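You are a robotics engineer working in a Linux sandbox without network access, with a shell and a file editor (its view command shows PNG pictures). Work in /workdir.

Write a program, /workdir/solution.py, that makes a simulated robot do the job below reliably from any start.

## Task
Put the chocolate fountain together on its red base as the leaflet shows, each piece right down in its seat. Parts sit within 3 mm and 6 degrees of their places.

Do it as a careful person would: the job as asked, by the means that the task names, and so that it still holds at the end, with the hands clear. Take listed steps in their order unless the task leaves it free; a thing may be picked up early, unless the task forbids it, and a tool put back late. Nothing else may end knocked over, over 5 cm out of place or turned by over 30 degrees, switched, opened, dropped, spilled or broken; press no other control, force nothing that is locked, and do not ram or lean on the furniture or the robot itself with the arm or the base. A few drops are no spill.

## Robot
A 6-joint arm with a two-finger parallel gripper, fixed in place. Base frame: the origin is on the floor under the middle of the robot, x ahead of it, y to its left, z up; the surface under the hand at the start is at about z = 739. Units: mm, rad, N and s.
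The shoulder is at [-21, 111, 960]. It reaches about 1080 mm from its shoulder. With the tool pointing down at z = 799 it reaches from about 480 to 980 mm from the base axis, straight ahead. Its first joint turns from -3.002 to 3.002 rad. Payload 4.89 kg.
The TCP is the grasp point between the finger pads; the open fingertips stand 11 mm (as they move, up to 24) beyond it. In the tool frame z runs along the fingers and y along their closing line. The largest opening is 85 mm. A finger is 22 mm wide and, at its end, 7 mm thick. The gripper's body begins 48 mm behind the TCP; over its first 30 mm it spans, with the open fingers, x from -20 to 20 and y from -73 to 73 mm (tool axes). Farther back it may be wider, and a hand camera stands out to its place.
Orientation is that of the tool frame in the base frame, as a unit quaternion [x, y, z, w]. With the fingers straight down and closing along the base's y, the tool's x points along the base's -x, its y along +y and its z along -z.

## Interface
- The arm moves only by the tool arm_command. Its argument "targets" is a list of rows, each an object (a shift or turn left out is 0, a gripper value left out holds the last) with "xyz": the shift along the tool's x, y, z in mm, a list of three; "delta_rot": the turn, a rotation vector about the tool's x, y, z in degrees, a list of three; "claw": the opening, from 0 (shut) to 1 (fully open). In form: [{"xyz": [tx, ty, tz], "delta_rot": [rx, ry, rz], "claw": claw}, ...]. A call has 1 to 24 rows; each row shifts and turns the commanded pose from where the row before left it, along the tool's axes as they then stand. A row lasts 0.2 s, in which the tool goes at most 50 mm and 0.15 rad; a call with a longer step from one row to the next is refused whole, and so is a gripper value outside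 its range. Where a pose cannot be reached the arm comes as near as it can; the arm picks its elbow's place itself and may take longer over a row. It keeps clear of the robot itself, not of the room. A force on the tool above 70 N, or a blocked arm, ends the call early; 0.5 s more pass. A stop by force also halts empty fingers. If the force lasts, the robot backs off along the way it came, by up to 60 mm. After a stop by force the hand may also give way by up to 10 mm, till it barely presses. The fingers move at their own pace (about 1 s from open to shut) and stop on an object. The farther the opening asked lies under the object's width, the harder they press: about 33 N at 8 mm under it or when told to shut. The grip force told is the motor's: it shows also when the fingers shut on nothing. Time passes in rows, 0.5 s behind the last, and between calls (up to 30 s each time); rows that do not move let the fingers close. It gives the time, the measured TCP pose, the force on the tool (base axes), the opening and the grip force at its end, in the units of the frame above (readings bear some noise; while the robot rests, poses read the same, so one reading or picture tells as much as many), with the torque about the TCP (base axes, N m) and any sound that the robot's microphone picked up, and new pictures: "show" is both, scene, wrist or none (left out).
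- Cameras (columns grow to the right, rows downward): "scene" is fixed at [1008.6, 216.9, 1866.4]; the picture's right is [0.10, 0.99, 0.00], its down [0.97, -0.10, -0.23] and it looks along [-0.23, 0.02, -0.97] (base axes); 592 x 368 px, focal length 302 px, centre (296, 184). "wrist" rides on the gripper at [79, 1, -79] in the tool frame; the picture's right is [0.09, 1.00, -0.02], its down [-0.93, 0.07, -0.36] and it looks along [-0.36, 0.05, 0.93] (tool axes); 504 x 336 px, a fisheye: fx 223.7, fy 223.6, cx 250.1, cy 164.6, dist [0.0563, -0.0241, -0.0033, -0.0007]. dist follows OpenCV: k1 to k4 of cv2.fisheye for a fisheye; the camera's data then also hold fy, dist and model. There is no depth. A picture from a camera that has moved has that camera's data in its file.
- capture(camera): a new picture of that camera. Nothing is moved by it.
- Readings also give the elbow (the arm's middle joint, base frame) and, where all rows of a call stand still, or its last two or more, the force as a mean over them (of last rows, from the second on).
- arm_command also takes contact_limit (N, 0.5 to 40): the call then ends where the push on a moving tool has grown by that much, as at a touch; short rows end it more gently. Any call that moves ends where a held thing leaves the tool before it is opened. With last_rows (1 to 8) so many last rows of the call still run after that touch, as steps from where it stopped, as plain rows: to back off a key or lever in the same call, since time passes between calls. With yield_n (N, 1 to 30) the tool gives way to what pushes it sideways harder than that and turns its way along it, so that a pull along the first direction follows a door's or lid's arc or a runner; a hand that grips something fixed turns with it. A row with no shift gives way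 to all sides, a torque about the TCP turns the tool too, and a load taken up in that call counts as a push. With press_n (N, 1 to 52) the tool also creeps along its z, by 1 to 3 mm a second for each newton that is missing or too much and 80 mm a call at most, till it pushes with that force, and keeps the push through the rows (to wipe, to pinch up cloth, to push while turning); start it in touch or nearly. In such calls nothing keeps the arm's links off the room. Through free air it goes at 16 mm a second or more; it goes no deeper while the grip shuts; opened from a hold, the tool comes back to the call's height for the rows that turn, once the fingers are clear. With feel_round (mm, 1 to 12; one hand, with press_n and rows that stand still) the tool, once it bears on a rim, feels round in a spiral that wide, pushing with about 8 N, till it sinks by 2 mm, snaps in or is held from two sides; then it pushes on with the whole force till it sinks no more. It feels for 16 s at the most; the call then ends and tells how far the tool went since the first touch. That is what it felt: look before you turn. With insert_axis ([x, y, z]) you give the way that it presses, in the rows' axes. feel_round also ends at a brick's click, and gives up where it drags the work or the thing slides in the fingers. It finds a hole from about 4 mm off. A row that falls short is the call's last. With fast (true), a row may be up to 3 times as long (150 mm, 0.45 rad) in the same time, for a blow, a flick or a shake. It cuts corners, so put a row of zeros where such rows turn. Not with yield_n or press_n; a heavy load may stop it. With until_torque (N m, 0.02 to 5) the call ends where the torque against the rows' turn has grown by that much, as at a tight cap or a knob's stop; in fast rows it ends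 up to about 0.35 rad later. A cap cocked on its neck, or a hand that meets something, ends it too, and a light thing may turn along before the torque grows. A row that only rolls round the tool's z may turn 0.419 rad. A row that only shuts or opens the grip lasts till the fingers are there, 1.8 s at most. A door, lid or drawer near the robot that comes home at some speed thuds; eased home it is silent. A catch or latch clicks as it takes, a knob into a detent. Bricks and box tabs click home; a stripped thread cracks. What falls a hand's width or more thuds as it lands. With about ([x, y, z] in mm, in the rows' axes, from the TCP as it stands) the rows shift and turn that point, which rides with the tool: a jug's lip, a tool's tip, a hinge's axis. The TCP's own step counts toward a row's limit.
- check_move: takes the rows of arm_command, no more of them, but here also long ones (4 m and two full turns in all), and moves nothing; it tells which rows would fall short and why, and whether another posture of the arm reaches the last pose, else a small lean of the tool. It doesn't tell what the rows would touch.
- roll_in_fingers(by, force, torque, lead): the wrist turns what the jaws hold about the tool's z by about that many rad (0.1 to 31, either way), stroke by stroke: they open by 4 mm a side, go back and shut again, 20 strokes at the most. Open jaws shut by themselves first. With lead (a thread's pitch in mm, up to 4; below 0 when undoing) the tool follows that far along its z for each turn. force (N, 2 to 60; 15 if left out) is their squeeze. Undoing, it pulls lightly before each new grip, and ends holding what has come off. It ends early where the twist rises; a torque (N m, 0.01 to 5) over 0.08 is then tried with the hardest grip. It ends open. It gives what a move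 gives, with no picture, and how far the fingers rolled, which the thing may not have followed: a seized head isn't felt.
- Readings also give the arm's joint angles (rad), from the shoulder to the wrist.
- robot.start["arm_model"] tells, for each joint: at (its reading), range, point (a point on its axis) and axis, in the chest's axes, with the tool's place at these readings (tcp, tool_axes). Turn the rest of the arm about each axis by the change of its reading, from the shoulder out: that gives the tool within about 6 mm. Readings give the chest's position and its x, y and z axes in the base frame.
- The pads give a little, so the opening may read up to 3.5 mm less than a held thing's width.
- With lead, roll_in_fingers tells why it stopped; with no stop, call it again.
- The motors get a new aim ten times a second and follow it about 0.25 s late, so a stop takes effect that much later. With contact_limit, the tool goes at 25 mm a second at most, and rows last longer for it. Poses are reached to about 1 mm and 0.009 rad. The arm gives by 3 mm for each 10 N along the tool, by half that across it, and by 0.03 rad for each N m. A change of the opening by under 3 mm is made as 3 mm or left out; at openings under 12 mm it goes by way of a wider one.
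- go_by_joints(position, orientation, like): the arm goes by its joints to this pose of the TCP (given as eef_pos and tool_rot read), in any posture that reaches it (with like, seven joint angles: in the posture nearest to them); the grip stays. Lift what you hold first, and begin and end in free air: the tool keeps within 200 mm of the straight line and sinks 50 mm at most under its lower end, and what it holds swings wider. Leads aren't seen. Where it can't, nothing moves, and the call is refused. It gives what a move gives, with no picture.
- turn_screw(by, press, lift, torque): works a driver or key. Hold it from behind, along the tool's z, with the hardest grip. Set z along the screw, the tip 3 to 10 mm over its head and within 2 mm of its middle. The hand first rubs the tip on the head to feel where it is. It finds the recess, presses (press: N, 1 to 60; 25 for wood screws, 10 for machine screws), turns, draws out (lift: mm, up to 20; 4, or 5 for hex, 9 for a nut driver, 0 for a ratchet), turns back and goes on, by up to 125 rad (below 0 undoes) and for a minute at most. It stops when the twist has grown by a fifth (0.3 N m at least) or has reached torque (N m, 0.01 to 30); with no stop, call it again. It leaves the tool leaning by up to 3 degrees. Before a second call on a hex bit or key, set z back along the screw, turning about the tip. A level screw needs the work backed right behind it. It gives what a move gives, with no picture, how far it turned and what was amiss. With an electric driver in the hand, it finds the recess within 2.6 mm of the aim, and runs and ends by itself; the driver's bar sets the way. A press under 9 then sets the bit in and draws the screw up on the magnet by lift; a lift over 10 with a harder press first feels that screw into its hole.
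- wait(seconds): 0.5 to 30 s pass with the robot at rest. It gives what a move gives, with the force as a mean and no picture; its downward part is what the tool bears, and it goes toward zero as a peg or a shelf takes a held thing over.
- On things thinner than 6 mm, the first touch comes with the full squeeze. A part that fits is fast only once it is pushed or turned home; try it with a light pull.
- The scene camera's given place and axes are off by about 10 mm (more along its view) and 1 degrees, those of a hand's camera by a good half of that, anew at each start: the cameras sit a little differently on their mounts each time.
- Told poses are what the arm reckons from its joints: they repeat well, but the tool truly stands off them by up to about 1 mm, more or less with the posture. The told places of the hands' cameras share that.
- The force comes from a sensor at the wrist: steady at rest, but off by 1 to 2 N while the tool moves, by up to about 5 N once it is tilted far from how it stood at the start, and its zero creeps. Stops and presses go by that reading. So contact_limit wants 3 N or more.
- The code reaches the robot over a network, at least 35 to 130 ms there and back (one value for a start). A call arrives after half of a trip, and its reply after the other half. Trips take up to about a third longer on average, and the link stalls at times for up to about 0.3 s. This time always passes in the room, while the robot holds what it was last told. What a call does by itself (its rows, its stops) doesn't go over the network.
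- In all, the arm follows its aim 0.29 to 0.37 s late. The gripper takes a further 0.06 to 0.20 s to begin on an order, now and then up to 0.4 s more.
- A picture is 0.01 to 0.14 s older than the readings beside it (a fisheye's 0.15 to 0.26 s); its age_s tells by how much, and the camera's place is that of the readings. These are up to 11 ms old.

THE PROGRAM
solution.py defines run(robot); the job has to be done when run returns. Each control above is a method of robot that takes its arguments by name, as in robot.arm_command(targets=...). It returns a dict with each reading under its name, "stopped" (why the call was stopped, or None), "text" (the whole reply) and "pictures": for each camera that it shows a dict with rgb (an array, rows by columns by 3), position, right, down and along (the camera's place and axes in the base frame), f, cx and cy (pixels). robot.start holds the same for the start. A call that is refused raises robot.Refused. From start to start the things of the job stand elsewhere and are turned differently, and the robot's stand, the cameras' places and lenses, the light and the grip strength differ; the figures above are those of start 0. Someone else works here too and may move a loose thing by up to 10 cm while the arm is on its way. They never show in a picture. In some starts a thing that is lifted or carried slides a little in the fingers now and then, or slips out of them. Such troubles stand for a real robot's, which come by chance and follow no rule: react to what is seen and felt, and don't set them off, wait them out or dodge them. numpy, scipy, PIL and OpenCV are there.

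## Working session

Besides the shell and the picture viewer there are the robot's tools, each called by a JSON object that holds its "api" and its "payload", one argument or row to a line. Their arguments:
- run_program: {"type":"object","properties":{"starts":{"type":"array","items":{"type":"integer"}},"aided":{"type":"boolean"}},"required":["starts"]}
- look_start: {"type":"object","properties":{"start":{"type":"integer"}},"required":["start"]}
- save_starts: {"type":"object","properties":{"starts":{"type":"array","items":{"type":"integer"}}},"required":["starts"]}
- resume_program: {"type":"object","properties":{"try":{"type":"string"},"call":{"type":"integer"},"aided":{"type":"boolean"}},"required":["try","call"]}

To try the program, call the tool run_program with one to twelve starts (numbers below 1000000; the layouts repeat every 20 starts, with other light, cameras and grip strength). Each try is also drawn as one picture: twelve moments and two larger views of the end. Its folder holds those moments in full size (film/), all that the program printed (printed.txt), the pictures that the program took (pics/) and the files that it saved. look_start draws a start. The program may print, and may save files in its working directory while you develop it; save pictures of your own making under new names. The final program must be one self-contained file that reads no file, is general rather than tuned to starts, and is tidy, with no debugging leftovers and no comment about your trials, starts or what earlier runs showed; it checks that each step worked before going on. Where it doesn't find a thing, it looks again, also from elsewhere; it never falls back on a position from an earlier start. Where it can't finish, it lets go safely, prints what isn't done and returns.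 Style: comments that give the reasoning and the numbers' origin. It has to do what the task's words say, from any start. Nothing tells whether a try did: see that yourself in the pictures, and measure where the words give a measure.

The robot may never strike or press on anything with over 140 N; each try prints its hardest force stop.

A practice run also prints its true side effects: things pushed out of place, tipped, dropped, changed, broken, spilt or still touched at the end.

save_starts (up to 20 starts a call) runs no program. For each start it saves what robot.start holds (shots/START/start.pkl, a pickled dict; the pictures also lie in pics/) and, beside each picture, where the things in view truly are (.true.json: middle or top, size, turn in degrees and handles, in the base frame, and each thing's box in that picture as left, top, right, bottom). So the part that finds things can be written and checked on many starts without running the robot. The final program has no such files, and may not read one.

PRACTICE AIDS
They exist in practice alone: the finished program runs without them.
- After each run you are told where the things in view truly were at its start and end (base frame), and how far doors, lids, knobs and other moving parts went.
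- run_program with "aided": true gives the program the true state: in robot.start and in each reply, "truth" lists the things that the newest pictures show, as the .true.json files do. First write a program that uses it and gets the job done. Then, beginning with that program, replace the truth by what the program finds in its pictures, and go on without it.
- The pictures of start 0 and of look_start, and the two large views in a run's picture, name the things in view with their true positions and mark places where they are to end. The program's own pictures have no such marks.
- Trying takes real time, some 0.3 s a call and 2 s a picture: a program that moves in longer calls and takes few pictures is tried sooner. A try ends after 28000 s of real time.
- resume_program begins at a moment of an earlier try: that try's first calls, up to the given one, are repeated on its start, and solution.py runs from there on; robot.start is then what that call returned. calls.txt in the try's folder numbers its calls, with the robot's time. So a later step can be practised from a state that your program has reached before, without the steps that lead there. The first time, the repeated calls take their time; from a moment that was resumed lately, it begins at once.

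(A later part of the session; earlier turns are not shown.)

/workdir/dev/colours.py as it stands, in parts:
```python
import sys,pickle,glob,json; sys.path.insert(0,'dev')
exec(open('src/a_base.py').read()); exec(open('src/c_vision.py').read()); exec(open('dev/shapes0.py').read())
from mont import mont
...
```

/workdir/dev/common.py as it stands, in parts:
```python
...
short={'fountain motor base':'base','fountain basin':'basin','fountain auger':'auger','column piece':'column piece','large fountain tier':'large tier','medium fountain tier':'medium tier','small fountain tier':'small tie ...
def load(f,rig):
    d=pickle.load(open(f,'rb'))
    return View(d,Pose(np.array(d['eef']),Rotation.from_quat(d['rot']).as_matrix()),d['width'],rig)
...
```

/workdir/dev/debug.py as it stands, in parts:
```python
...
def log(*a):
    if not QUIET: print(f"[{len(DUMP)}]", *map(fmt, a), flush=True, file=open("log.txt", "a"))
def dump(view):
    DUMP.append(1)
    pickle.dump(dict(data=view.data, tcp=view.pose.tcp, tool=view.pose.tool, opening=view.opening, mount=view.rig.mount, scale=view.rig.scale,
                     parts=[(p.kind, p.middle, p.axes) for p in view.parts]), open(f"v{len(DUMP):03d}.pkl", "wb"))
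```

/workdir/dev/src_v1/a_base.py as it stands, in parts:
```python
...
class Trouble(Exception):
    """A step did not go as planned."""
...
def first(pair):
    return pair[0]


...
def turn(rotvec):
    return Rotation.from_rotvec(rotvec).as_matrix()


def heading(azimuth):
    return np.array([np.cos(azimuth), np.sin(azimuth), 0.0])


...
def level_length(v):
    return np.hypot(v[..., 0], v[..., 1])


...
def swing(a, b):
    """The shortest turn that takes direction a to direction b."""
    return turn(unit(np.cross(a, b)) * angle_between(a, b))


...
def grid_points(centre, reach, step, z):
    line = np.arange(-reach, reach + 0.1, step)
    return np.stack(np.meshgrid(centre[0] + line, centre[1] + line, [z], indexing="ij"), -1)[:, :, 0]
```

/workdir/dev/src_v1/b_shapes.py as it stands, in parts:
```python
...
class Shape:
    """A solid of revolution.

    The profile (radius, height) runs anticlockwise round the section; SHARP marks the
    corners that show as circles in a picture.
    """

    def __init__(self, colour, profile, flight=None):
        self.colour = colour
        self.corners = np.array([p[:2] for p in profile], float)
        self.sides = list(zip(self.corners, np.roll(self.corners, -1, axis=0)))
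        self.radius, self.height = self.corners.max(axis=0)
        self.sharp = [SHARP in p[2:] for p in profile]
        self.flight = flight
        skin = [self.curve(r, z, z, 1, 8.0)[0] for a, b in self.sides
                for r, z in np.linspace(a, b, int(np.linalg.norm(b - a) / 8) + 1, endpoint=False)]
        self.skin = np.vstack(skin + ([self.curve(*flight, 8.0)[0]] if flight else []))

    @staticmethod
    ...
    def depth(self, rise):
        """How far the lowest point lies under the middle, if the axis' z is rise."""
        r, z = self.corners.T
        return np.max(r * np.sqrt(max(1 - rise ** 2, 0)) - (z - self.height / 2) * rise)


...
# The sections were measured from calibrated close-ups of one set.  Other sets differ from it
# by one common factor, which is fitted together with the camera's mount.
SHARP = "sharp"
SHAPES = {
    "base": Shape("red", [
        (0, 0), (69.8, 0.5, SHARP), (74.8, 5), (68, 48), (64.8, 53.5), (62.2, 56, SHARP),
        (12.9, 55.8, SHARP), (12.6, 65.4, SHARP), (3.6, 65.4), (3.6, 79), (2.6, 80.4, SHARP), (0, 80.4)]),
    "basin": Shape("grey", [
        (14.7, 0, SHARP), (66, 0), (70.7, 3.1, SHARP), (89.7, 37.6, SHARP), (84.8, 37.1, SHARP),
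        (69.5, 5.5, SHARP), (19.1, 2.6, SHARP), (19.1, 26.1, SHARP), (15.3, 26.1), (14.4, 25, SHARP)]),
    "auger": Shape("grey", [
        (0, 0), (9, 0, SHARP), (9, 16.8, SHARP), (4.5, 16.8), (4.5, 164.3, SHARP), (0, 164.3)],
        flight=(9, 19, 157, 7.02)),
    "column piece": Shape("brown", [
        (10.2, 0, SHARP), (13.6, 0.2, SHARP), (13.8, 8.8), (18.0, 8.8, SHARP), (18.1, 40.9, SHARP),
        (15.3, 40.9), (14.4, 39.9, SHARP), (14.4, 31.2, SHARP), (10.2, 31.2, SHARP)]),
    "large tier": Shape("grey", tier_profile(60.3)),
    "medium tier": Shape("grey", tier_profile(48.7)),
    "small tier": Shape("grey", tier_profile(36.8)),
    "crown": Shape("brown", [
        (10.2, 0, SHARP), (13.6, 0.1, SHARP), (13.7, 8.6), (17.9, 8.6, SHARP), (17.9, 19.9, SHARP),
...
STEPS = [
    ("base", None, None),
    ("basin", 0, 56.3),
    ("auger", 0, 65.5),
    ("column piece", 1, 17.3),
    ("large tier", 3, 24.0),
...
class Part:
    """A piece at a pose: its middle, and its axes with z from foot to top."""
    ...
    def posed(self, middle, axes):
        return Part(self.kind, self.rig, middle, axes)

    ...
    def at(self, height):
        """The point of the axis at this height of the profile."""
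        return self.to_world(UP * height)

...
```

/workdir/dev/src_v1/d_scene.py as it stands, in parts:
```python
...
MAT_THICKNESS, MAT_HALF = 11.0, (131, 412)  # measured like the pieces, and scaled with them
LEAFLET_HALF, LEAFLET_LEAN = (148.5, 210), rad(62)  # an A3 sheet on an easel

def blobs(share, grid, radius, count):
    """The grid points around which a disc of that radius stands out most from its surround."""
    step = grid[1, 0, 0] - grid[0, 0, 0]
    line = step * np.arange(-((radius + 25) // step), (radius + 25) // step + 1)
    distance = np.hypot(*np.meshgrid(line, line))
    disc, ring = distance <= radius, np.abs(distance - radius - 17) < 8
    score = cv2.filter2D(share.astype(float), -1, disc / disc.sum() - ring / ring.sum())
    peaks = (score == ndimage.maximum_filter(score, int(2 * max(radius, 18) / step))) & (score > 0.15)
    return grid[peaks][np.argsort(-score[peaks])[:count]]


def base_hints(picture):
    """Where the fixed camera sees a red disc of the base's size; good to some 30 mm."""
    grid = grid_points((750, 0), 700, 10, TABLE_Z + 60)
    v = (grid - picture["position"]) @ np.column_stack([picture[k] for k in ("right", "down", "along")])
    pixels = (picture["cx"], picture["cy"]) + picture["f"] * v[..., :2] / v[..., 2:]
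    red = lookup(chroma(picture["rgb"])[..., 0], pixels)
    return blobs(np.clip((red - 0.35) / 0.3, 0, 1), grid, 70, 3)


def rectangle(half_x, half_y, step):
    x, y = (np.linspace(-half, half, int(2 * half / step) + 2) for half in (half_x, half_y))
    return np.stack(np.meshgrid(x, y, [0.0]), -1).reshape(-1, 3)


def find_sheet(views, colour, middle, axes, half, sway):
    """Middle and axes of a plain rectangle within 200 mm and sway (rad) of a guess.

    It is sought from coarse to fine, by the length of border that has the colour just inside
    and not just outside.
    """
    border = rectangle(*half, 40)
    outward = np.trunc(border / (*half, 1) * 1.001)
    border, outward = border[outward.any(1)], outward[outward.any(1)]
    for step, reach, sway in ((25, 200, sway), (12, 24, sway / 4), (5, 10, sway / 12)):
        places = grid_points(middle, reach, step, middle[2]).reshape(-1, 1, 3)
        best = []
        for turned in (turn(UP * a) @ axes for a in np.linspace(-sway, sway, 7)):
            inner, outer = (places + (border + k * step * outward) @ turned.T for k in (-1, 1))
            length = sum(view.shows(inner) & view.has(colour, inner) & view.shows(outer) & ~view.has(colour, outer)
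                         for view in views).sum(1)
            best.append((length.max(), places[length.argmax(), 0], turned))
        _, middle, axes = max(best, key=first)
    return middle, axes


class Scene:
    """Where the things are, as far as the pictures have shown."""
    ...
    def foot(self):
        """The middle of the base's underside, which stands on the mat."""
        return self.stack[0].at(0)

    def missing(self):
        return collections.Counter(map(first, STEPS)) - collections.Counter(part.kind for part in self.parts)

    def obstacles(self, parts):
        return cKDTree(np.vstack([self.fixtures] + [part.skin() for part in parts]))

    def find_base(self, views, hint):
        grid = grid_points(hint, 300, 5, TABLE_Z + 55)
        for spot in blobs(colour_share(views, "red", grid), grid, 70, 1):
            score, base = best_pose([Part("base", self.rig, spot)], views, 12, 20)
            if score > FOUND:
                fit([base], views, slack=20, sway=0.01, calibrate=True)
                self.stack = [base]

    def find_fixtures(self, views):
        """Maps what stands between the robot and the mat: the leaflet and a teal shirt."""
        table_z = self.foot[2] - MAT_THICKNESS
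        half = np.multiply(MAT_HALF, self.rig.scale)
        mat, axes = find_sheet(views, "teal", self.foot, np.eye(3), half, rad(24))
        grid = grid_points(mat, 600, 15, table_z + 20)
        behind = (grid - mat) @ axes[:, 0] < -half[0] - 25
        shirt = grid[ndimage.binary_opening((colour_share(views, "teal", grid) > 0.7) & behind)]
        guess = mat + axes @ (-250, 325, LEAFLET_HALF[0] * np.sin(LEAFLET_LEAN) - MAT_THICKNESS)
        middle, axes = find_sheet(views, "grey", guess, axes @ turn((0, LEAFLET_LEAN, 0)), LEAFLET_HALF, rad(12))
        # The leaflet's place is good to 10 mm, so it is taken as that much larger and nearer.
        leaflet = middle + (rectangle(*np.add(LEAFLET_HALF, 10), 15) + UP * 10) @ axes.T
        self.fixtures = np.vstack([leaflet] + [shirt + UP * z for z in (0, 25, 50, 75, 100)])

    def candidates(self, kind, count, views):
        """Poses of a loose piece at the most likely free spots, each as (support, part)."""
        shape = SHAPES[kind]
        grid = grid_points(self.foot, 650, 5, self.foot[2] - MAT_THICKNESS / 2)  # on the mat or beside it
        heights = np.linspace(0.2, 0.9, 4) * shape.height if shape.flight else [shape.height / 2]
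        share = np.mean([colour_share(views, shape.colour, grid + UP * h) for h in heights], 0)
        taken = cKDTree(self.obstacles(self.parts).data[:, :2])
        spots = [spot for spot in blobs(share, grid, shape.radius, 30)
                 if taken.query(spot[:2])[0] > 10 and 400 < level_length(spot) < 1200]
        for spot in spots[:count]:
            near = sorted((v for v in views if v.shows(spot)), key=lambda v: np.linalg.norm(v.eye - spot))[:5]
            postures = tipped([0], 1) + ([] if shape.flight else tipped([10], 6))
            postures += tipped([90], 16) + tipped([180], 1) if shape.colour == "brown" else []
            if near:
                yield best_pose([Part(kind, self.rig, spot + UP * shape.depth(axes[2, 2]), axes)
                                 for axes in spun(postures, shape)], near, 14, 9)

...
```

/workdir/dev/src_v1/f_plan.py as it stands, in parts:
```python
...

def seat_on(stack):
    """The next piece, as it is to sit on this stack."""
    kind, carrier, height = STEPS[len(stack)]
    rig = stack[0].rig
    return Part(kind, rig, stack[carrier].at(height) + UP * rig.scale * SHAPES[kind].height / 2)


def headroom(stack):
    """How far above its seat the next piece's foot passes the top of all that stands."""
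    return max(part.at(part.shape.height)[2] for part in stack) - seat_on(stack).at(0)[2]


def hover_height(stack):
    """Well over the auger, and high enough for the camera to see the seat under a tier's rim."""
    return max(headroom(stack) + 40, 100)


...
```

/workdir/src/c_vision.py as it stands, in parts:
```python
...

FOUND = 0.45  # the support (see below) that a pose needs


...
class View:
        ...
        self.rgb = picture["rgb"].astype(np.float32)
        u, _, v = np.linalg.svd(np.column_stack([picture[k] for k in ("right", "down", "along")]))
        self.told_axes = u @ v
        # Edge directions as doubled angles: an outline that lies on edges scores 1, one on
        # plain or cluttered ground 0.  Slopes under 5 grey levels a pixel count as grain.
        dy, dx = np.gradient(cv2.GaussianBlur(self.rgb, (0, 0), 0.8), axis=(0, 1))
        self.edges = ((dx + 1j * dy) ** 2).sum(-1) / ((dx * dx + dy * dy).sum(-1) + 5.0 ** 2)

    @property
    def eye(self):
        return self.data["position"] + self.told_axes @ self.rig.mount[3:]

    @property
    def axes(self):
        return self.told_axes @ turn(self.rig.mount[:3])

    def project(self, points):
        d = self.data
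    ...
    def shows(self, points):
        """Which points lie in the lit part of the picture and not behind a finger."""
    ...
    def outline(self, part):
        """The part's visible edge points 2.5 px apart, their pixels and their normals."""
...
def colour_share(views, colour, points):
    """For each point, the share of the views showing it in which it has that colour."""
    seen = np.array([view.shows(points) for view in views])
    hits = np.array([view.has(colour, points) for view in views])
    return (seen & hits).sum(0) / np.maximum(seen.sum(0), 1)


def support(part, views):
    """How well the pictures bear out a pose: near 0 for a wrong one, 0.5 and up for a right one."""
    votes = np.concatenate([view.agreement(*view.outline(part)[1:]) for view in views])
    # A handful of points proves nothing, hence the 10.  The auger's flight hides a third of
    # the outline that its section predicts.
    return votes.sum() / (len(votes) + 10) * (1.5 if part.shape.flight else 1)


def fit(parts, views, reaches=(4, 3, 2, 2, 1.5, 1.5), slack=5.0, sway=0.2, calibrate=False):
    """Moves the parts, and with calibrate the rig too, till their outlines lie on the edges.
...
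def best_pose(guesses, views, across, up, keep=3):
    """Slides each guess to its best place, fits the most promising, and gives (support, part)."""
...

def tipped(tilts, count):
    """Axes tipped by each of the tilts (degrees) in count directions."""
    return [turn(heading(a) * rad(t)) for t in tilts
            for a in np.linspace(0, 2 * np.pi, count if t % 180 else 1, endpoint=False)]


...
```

```bash
cd /workdir && python3 - <<'E'
p='src/b_shapes.py'; s=open(p).read()
s=s.replace('''    The profile (radius, height) runs anticlockwise round the section; SHARP marks the
    corners that show as circles in a picture.
    """

    def __init__(self, colour, profile, flight=None):
        self.colour = colour
''','''    The profile (radius, height) runs anticlockwise round the section; SHARP marks the
    corners that show as circles in a picture.  tilts are the angles (degrees) at which its
    axis can come to rest, and flight is a helix (radius, lowest and highest point, turns).
    """

    def __init__(self, colour, tilts, profile, flight=None):
        self.colour, self.tilts, self.flight = colour, tilts, flight
''').replace("        self.flight = flight\n","")
s=s.replace('Shape("red", [','Shape("red", (0,), [').replace('"basin": Shape("grey", [','"basin": Shape("grey", (0, 5), [').replace('"auger": Shape("grey", [','"auger": Shape("grey", (0, 90), [')
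s=s.replace('"column piece": Shape("brown", [','"column piece": Shape("brown", (0, 10, 90, 180), [').replace('"crown": Shape("brown", [','"crown": Shape("brown", (0, 10, 67, 180), [').replace('Shape("grey", tier_','Shape("grey", (0, 10), tier_')
s=s.replace("# by one common factor, which is fitted together with the camera's mount.\n","# by one common factor, which is fitted together with the camera's mount.  The small tilts are\n# those of a piece that stands on the mat's edge.\n")
s=s.replace('''    @property
    def axis(self):''','''    def flipped(self):
        return self.posed(self.middle, self.axes * (1, -1, -1))

    @property
    def axis(self):''')
open(p,'w').write(s)

p='src/c_vision.py'; s=open(p).read()
s=s.replace('''FOUND = 0.45  # the support (see below) that a pose needs
''','''# The support (see below) that a new find needs, and that a known piece needs to count as unmoved.
FOUND, STILL_THERE = 0.45, 0.35
''')
s=s[:s.index("def tipped(")]+'''def tipped(tilts):
    """Axes tipped by each of the tilts (degrees), in directions close enough for fit to bridge."""
    return [turn(heading(a) * rad(tilt)) for tilt in tilts
            for a in rad(np.arange(0, 360, 360 if tilt % 180 == 0 else 60 if tilt < 20 else 22.5))]


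def nearest(views, point, count):
    return sorted((view for view in views if view.shows(point)),
                  key=lambda view: np.linalg.norm(view.eye - point))[:count]


'''
open(p,'w').write(s)

p='src/d_scene.py'; s=open(p).read()
s=s.replace("rad(62)","rad(60)")
a=s.index("def blobs("); b=s.index("def base_hints")
s=s[:a]+'''def blobs(share, grid, radius, stretch=np.zeros(3)):
    """The spots where a disc, drawn out by stretch to both sides, stands out from its surround,
    as (contrast, spot), the clearest first."""
    step = grid[1, 0, 0] - grid[0, 0, 0]
    around = grid_points((0, 0), (radius + level_length(stretch) + 25) // step * step, step, 0)
    along = np.clip(around @ stretch / max(stretch @ stretch, 1), -1, 1)
    distance = level_length(around - along[..., None] * stretch)
    disc, ring = distance <= radius, np.abs(distance - radius - 17) < 8
    score = cv2.filter2D(share.astype(float), -1, disc / disc.sum() - ring / ring.sum())
    peaks = (score == ndimage.maximum_filter(score, int(2 * max(radius, 18) / step))) & (score > 0.15)
    return sorted(zip(score[peaks], grid[peaks]), key=first, reverse=True)


'''+s[b:]
s=s.replace("    return blobs(np.clip((red - 0.35) / 0.3, 0, 1), grid, 70, 3)","    return [spot for _, spot in blobs(np.clip((red - 0.35) / 0.3, 0, 1), grid, 70)[:3]]")
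s=s.replace("(5, 10, sway / 12)):","(5, 10, sway / 12), (2.5, 7.5, sway / 24)):")
s=s.replace("for spot in blobs(colour_share(views, \"red\", grid), grid, 70, 1):","for _, spot in blobs(colour_share(views, \"red\", grid), grid, 70)[:1]:")
s=s.replace('''        # The leaflet's place is good to 10 mm, so it is taken as that much larger and nearer.
        leaflet = middle + (rectangle(*np.add(LEAFLET_HALF, 10), 15) + UP * 10) @ axes.T
''','''        leaflet = middle + rectangle(*np.add(LEAFLET_HALF, 3), 10) @ axes.T  # its place is good to 3 mm
''')
a=s.index("    def candidates(")
s=s[:a]+'''    def is_threaded(self, part):
        """Whether the part is on the fountain's axis and no higher than the auger's top."""
        top = max(p.at(p.shape.height)[2] for p in self.stack)
        return level_length(part.at(0) - self.foot) < 8 and part.at(0)[2] < top and part.tilt < rad(25)

    def guesses(self, kind, count, views):
        """For each of the likeliest free spots, the rough poses that a piece may have there."""
        shape = SHAPES[kind]
        views = [view for view in views if view.eye[2] > self.foot[2] + 200]
        grid = grid_points(self.foot, 650, 5, self.foot[2] - MAT_THICKNESS / 2)  # on the mat or beside it
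        taken = cKDTree(self.obstacles(self.parts).data[:, :2])

        def share(*heights):
            return np.mean([colour_share(views, shape.colour, grid + UP * h) for h in heights], 0)

        def likeliest(spots):
            free = [(spot, postures) for _, spot, postures in sorted(spots, key=first, reverse=True)
                    if taken.query(spot[:2])[0] > 5 and 400 < level_length(spot) < 1200]
            return [[Part(kind, self.rig, spot + UP * shape.depth(axes[2, 2]), axes) for axes in postures]
                    for spot, postures in free[:count]]

        if not shape.flight:
            return likeliest((*blob, tipped(shape.tilts)) for blob in blobs(share(shape.height / 2), grid, shape.radius))
        # The auger shows as a streak, and its flight makes its turn about its own axis matter.
        spins = [turn(UP * a) for a in rad(range(0, 360, 60))]
        standing, lying = share(*np.linspace(0.2, 0.9, 4) * shape.height), share(shape.radius)
        return (likeliest((*blob, spins) for blob in blobs(standing, grid, shape.radius))
                + likeliest((*blob, [swing(UP, way * heading(a)) @ spin for way in (1, -1) for spin in spins])
                            for a in rad(range(0, 180, 6))
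                            for blob in blobs(lying, grid, shape.radius, heading(a) * shape.height / 2)[:count]))

    def search(self, views):
        """Adds the missing pieces that these pictures show; at each spot the best match wins."""
        found = [(support(part, nearest(views, part.middle, 5) or views), part) for part in self.loose]
        for tries in (2, 6):
            wanted = self.missing()
            # A poor match may be another piece, so its spot stays open to the search.
            self.loose = [part for score, part in found if part in self.loose and score > 0.6]
            for kind, count in wanted.items():
                spots = self.guesses(kind, count + tries, views)
                if kind == STEPS[len(self.stack)][0]:
                    seat = seat_on(self.stack)
                    spots.append([seat.posed(seat.middle + UP * z, seat.axes)
                                  for z in np.arange(0, headroom(self.stack), 10)])
                near = [(guesses, nearest(views, guesses[0].middle, 5)) for guesses in spots]
                fits = [best_pose(guesses, views, 14, 7) for guesses, views in near if views]
                for score, part in fits: log("cand", part, score)  #DBG
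                found += [(score, part) for score, part in fits if score > FOUND]
            self.loose = []
            for _, part in sorted(found, key=first, reverse=True):
                if self.missing()[part.kind] and all(
                        level_length(part.middle - other.middle) > max(part.shape.radius, other.shape.radius)
                        for other in self.loose):
                    part.views = part.views or nearest(views, part.middle, 5)
                    self.loose.append(part)
            for view in views:
                view.parts = self.parts

    def update(self, views):
        """Brings all poses up to date with new pictures of the whole table."""
        widest = self.stack[:2][-1]  # from above, the basin hides the base
        around = grid_points(widest.middle, 120, 30, widest.middle[2]).reshape(-1, 3)
        if support(widest, views) < FOUND:
            score, now = best_pose([widest.posed(spot, widest.axes) for spot in around], views, 15, 0)
            log("  fountain moved", score, now.middle - widest.middle)  #DBG
            if score < FOUND:
                raise Trouble("the fountain is not to be seen")
            self.stack = [p.posed(p.middle + (now.middle - widest.middle) * (1, 1, 0), p.axes) for p in self.stack]
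            for part in self.stack:
                part.views = list(views)
            for view in views:
                view.parts = self.parts
        # What lies lower in the stack is hidden, and held by the piece on top.
        while len(self.stack) > 2 and not is_there(self.stack[-1], views):
            self.stack.pop()
        self.loose = [part for part in self.loose if is_there(part, nearest(views, part.middle, 3))]
        self.search(views)

    def free_spots(self, radius):
        """Places on the bare mat with room for a piece of that radius, the roomiest first."""
        grid = grid_points(self.foot, 500, 10, self.foot[2])
        mat = 10 * ndimage.distance_transform_edt(colour_share(self.overview, "teal", grid) > 0.5)
        clear = cKDTree(self.obstacles(self.parts).data[:, :2]).query(grid[..., :2])[0]
        # The mat only has to carry the piece; other things should also leave 40 mm for the fingers.
        grid, room = grid[::4, ::4], np.minimum(mat, clear - 40)[::4, ::4]
        return grid[room > radius + 10][np.argsort(-room[room > radius + 10])]


'''
open(p,'w').write(s)

p='src/c_vision.py'; s=open(p).read()
s=s.replace('''def tipped(''','''def is_there(part, views):
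    """False if the pictures show enough of the part's place to tell that it is gone."""
    if sum(len(view.outline(part)[0]) for view in views) < 25:
        return True
    score, now = best_pose([part], views, 5, 0)
    if score < 0.5: log("   there?", part, score, len(views), now.middle - part.middle)  #DBG
    return score > STILL_THERE


def tipped(''')
open(p,'w').write(s)

# seat helpers move next to Part
p='src/f_plan.py'; s=open(p).read()
a=s.index("def seat_on("); b=s.index("def hover_height(")
moved=s[a:b]; s=s[:a]+s[b:]; open(p,'w').write(s)
p='src/b_shapes.py'; s=open(p).read(); s+=moved; open(p,'w').write(s)
E
cat > dev/t_parts.py <<'E'
exec(open('dev/common.py').read())
for s in map(int,sys.argv[1:]):
    d=f'runs/009_start{s}'; st=pickle.load(open(d+'/start.pkl','rb'))
    sc=Scene(); t0=time.time()
    rig=sc.rig; S=[load(f'{d}/cap_s{k}.pkl',rig) for k in range(3)]; C=[load(f,rig) for f in sorted(glob.glob(d+'/cap_c*.pkl'))]
    T=[t for t in st['truth']+sum([v.data['truth'] for v in S+C],[]) if t['name'] in short]
    sc.find_base(S,base_hints(st['pictures']['scene'])[0])
    fit(sc.stack,S+C,reaches=(12,12,10,8,6,4,3,2,2,1.5,1.5),slack=20,sway=0.01,calibrate=True)
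    sc.find_fixtures(S)
    def err(p):
        t=min([t for t in T if short[t['name']]==p.kind],key=lambda t:np.linalg.norm(p.middle-t['centre'])); return p.middle-t['centre'],t['tilt']
    L=[]; log=lambda *a:L.append(a)
    sc.search(S+C)
    print(s,'wrong:',' '.join(f"{p.kind[:3]}:{sc_:.2f}/{np.degrees(p.tilt):.0f}" for _,p,sc_ in sorted(L,key=lambda a:-a[2]) if sc_>0.4 and np.linalg.norm(err(p)[0])>6))
    sco={id(p):x for _,p,x in L}
    fit(sc.parts,S+C,reaches=(2,1.5,1.5),calibrate=True)
    print('   ',round(time.time()-t0,1),len(sc.parts),' '.join(f"{p.kind[:3]}{sco.get(id(p),0):.2f}:{np.linalg.norm(err(p)[0]):.1f}/{np.degrees(p.tilt)-err(p)[1]:.0f}" for p in sc.parts))
    pickle.dump(dict(mount=rig.mount,scale=rig.scale,fixtures=sc.fixtures,parts=[(p.kind,p.middle,p.axes) for p in sc.parts]),open(d+'/scene.pkl','wb'))
E
(python3 dev/t_parts.py 20 21 22 23 24 > /tmp/o1 2>&1 & python3 dev/t_parts.py 25 26 27 28 29 > /tmp/o2 2>&1; wait); cat /tmp/o1 /tmp/o2
```

```text
20 wrong: col:0.46/17 sma:0.45/14 cro:0.45/69 col:0.42/5 med:0.40/14
    14.8 10 bas0.00:0.7/0 aug0.97:1.7/0 col0.82:0.6/1 med0.78:2.0/1 col0.77:1.5/5 cro0.77:0.9/2 col0.76:2.2/2 sma0.67:1.1/1 lar0.62:1.2/0 bas0.60:1.1/1
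21 wrong: col:0.51/20 cro:0.48/64 sma:0.48/11 cro:0.46/173 med:0.43/12
    18.0 10 bas0.00:1.7/0 aug0.94:0.9/0 col0.86:0.9/1 col0.84:2.1/1 col0.82:1.4/0 bas0.71:1.2/1 lar0.69:1.2/0 cro0.68:1.7/3 med0.64:1.1/0 sma0.62:0.4/1
22 wrong: bas:0.58/1 col:0.50/178 cro:0.46/175 cro:0.44/71 aug:0.43/90 med:0.43/11 sma:0.41/19
    16.0 10 bas0.00:0.6/1 aug0.96:1.1/0 col0.85:0.4/0 col0.84:1.9/1 col0.76:1.1/4 cro0.73:0.2/2 lar0.70:1.0/0 med0.68:1.3/1 sma0.65:0.8/1 bas0.58:6.4/1
23 wrong: col:0.47/8 med:0.44/16 col:0.44/78 cro:0.44/65 sma:0.43/10 bas:0.42/15
    15.4 10 bas0.00:1.0/0 aug0.97:2.0/0 col0.83:2.2/2 col0.81:1.2/1 col0.80:3.5/2 bas0.67:0.7/1 lar0.62:1.2/1 cro0.60:2.3/5 sma0.59:2.4/5 med0.55:2.7/-3
24 wrong: col:0.55/16 cro:0.54/61 cro:0.46/167 sma:0.44/8 med:0.43/11
    15.6 10 bas0.00:0.7/0 aug0.91:1.0/0 col0.83:0.8/1 col0.83:0.9/2 col0.82:0.5/2 cro0.73:1.5/3 lar0.71:0.8/0 sma0.66:0.4/0 med0.65:0.7/1 bas0.65:0.6/1
25 wrong: col:0.52/12 cro:0.47/65 med:0.43/14 cro:0.41/165 sma:0.40/10
    14.3 10 bas0.00:0.4/0 aug0.89:1.3/0 col0.85:0.3/0 col0.85:0.2/0 col0.80:0.6/3 med0.75:1.4/1 bas0.74:0.3/1 sma0.74:0.5/0 cro0.71:0.6/2 lar0.67:0.9/0
26 wrong: cro:0.49/64 sma:0.47/14 cro:0.47/67 col:0.46/18 med:0.43/12 lar:0.43/12
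    16.0 10 bas0.00:0.5/0 aug0.91:0.9/0 col0.82:5.3/2 col0.81:0.5/1 col0.79:0.7/5 med0.72:0.9/0 lar0.70:0.9/1 bas0.68:0.7/1 sma0.65:1.2/1 cro0.64:1.6/3
27 wrong: col:0.51/97 sma:0.46/7 aug:0.46/89 cro:0.44/64 med:0.41/12
    16.3 10 bas0.00:0.3/0 aug0.94:1.4/0 col0.83:1.2/5 col0.83:1.3/0 col0.80:1.6/-1 cro0.78:0.5/3 bas0.70:0.9/1 sma0.69:0.8/0 lar0.69:1.1/1 med0.66:2.0/1
28 wrong: cro:0.58/158 cro:0.51/60 col:0.49/3 med:0.45/16 sma:0.41/12
    16.6 10 bas0.00:1.3/0 aug0.85:0.9/0 col0.82:2.4/3 col0.79:0.8/1 col0.77:3.0/1 cro0.73:1.0/4 bas0.67:0.7/1 lar0.65:1.5/1 med0.61:2.3/2 sma0.59:1.7/2
29 wrong: col:0.53/16 cro:0.46/57 med:0.45/16 sma:0.44/9
    16.3 10 bas0.00:0.4/0 aug0.91:1.0/0 col0.84:0.9/1 col0.81:1.2/3 col0.81:1.4/3 bas0.70:0.9/1 sma0.68:1.2/1 med0.66:1.9/0 cro0.65:1.3/2 lar0.64:1.4/1
```

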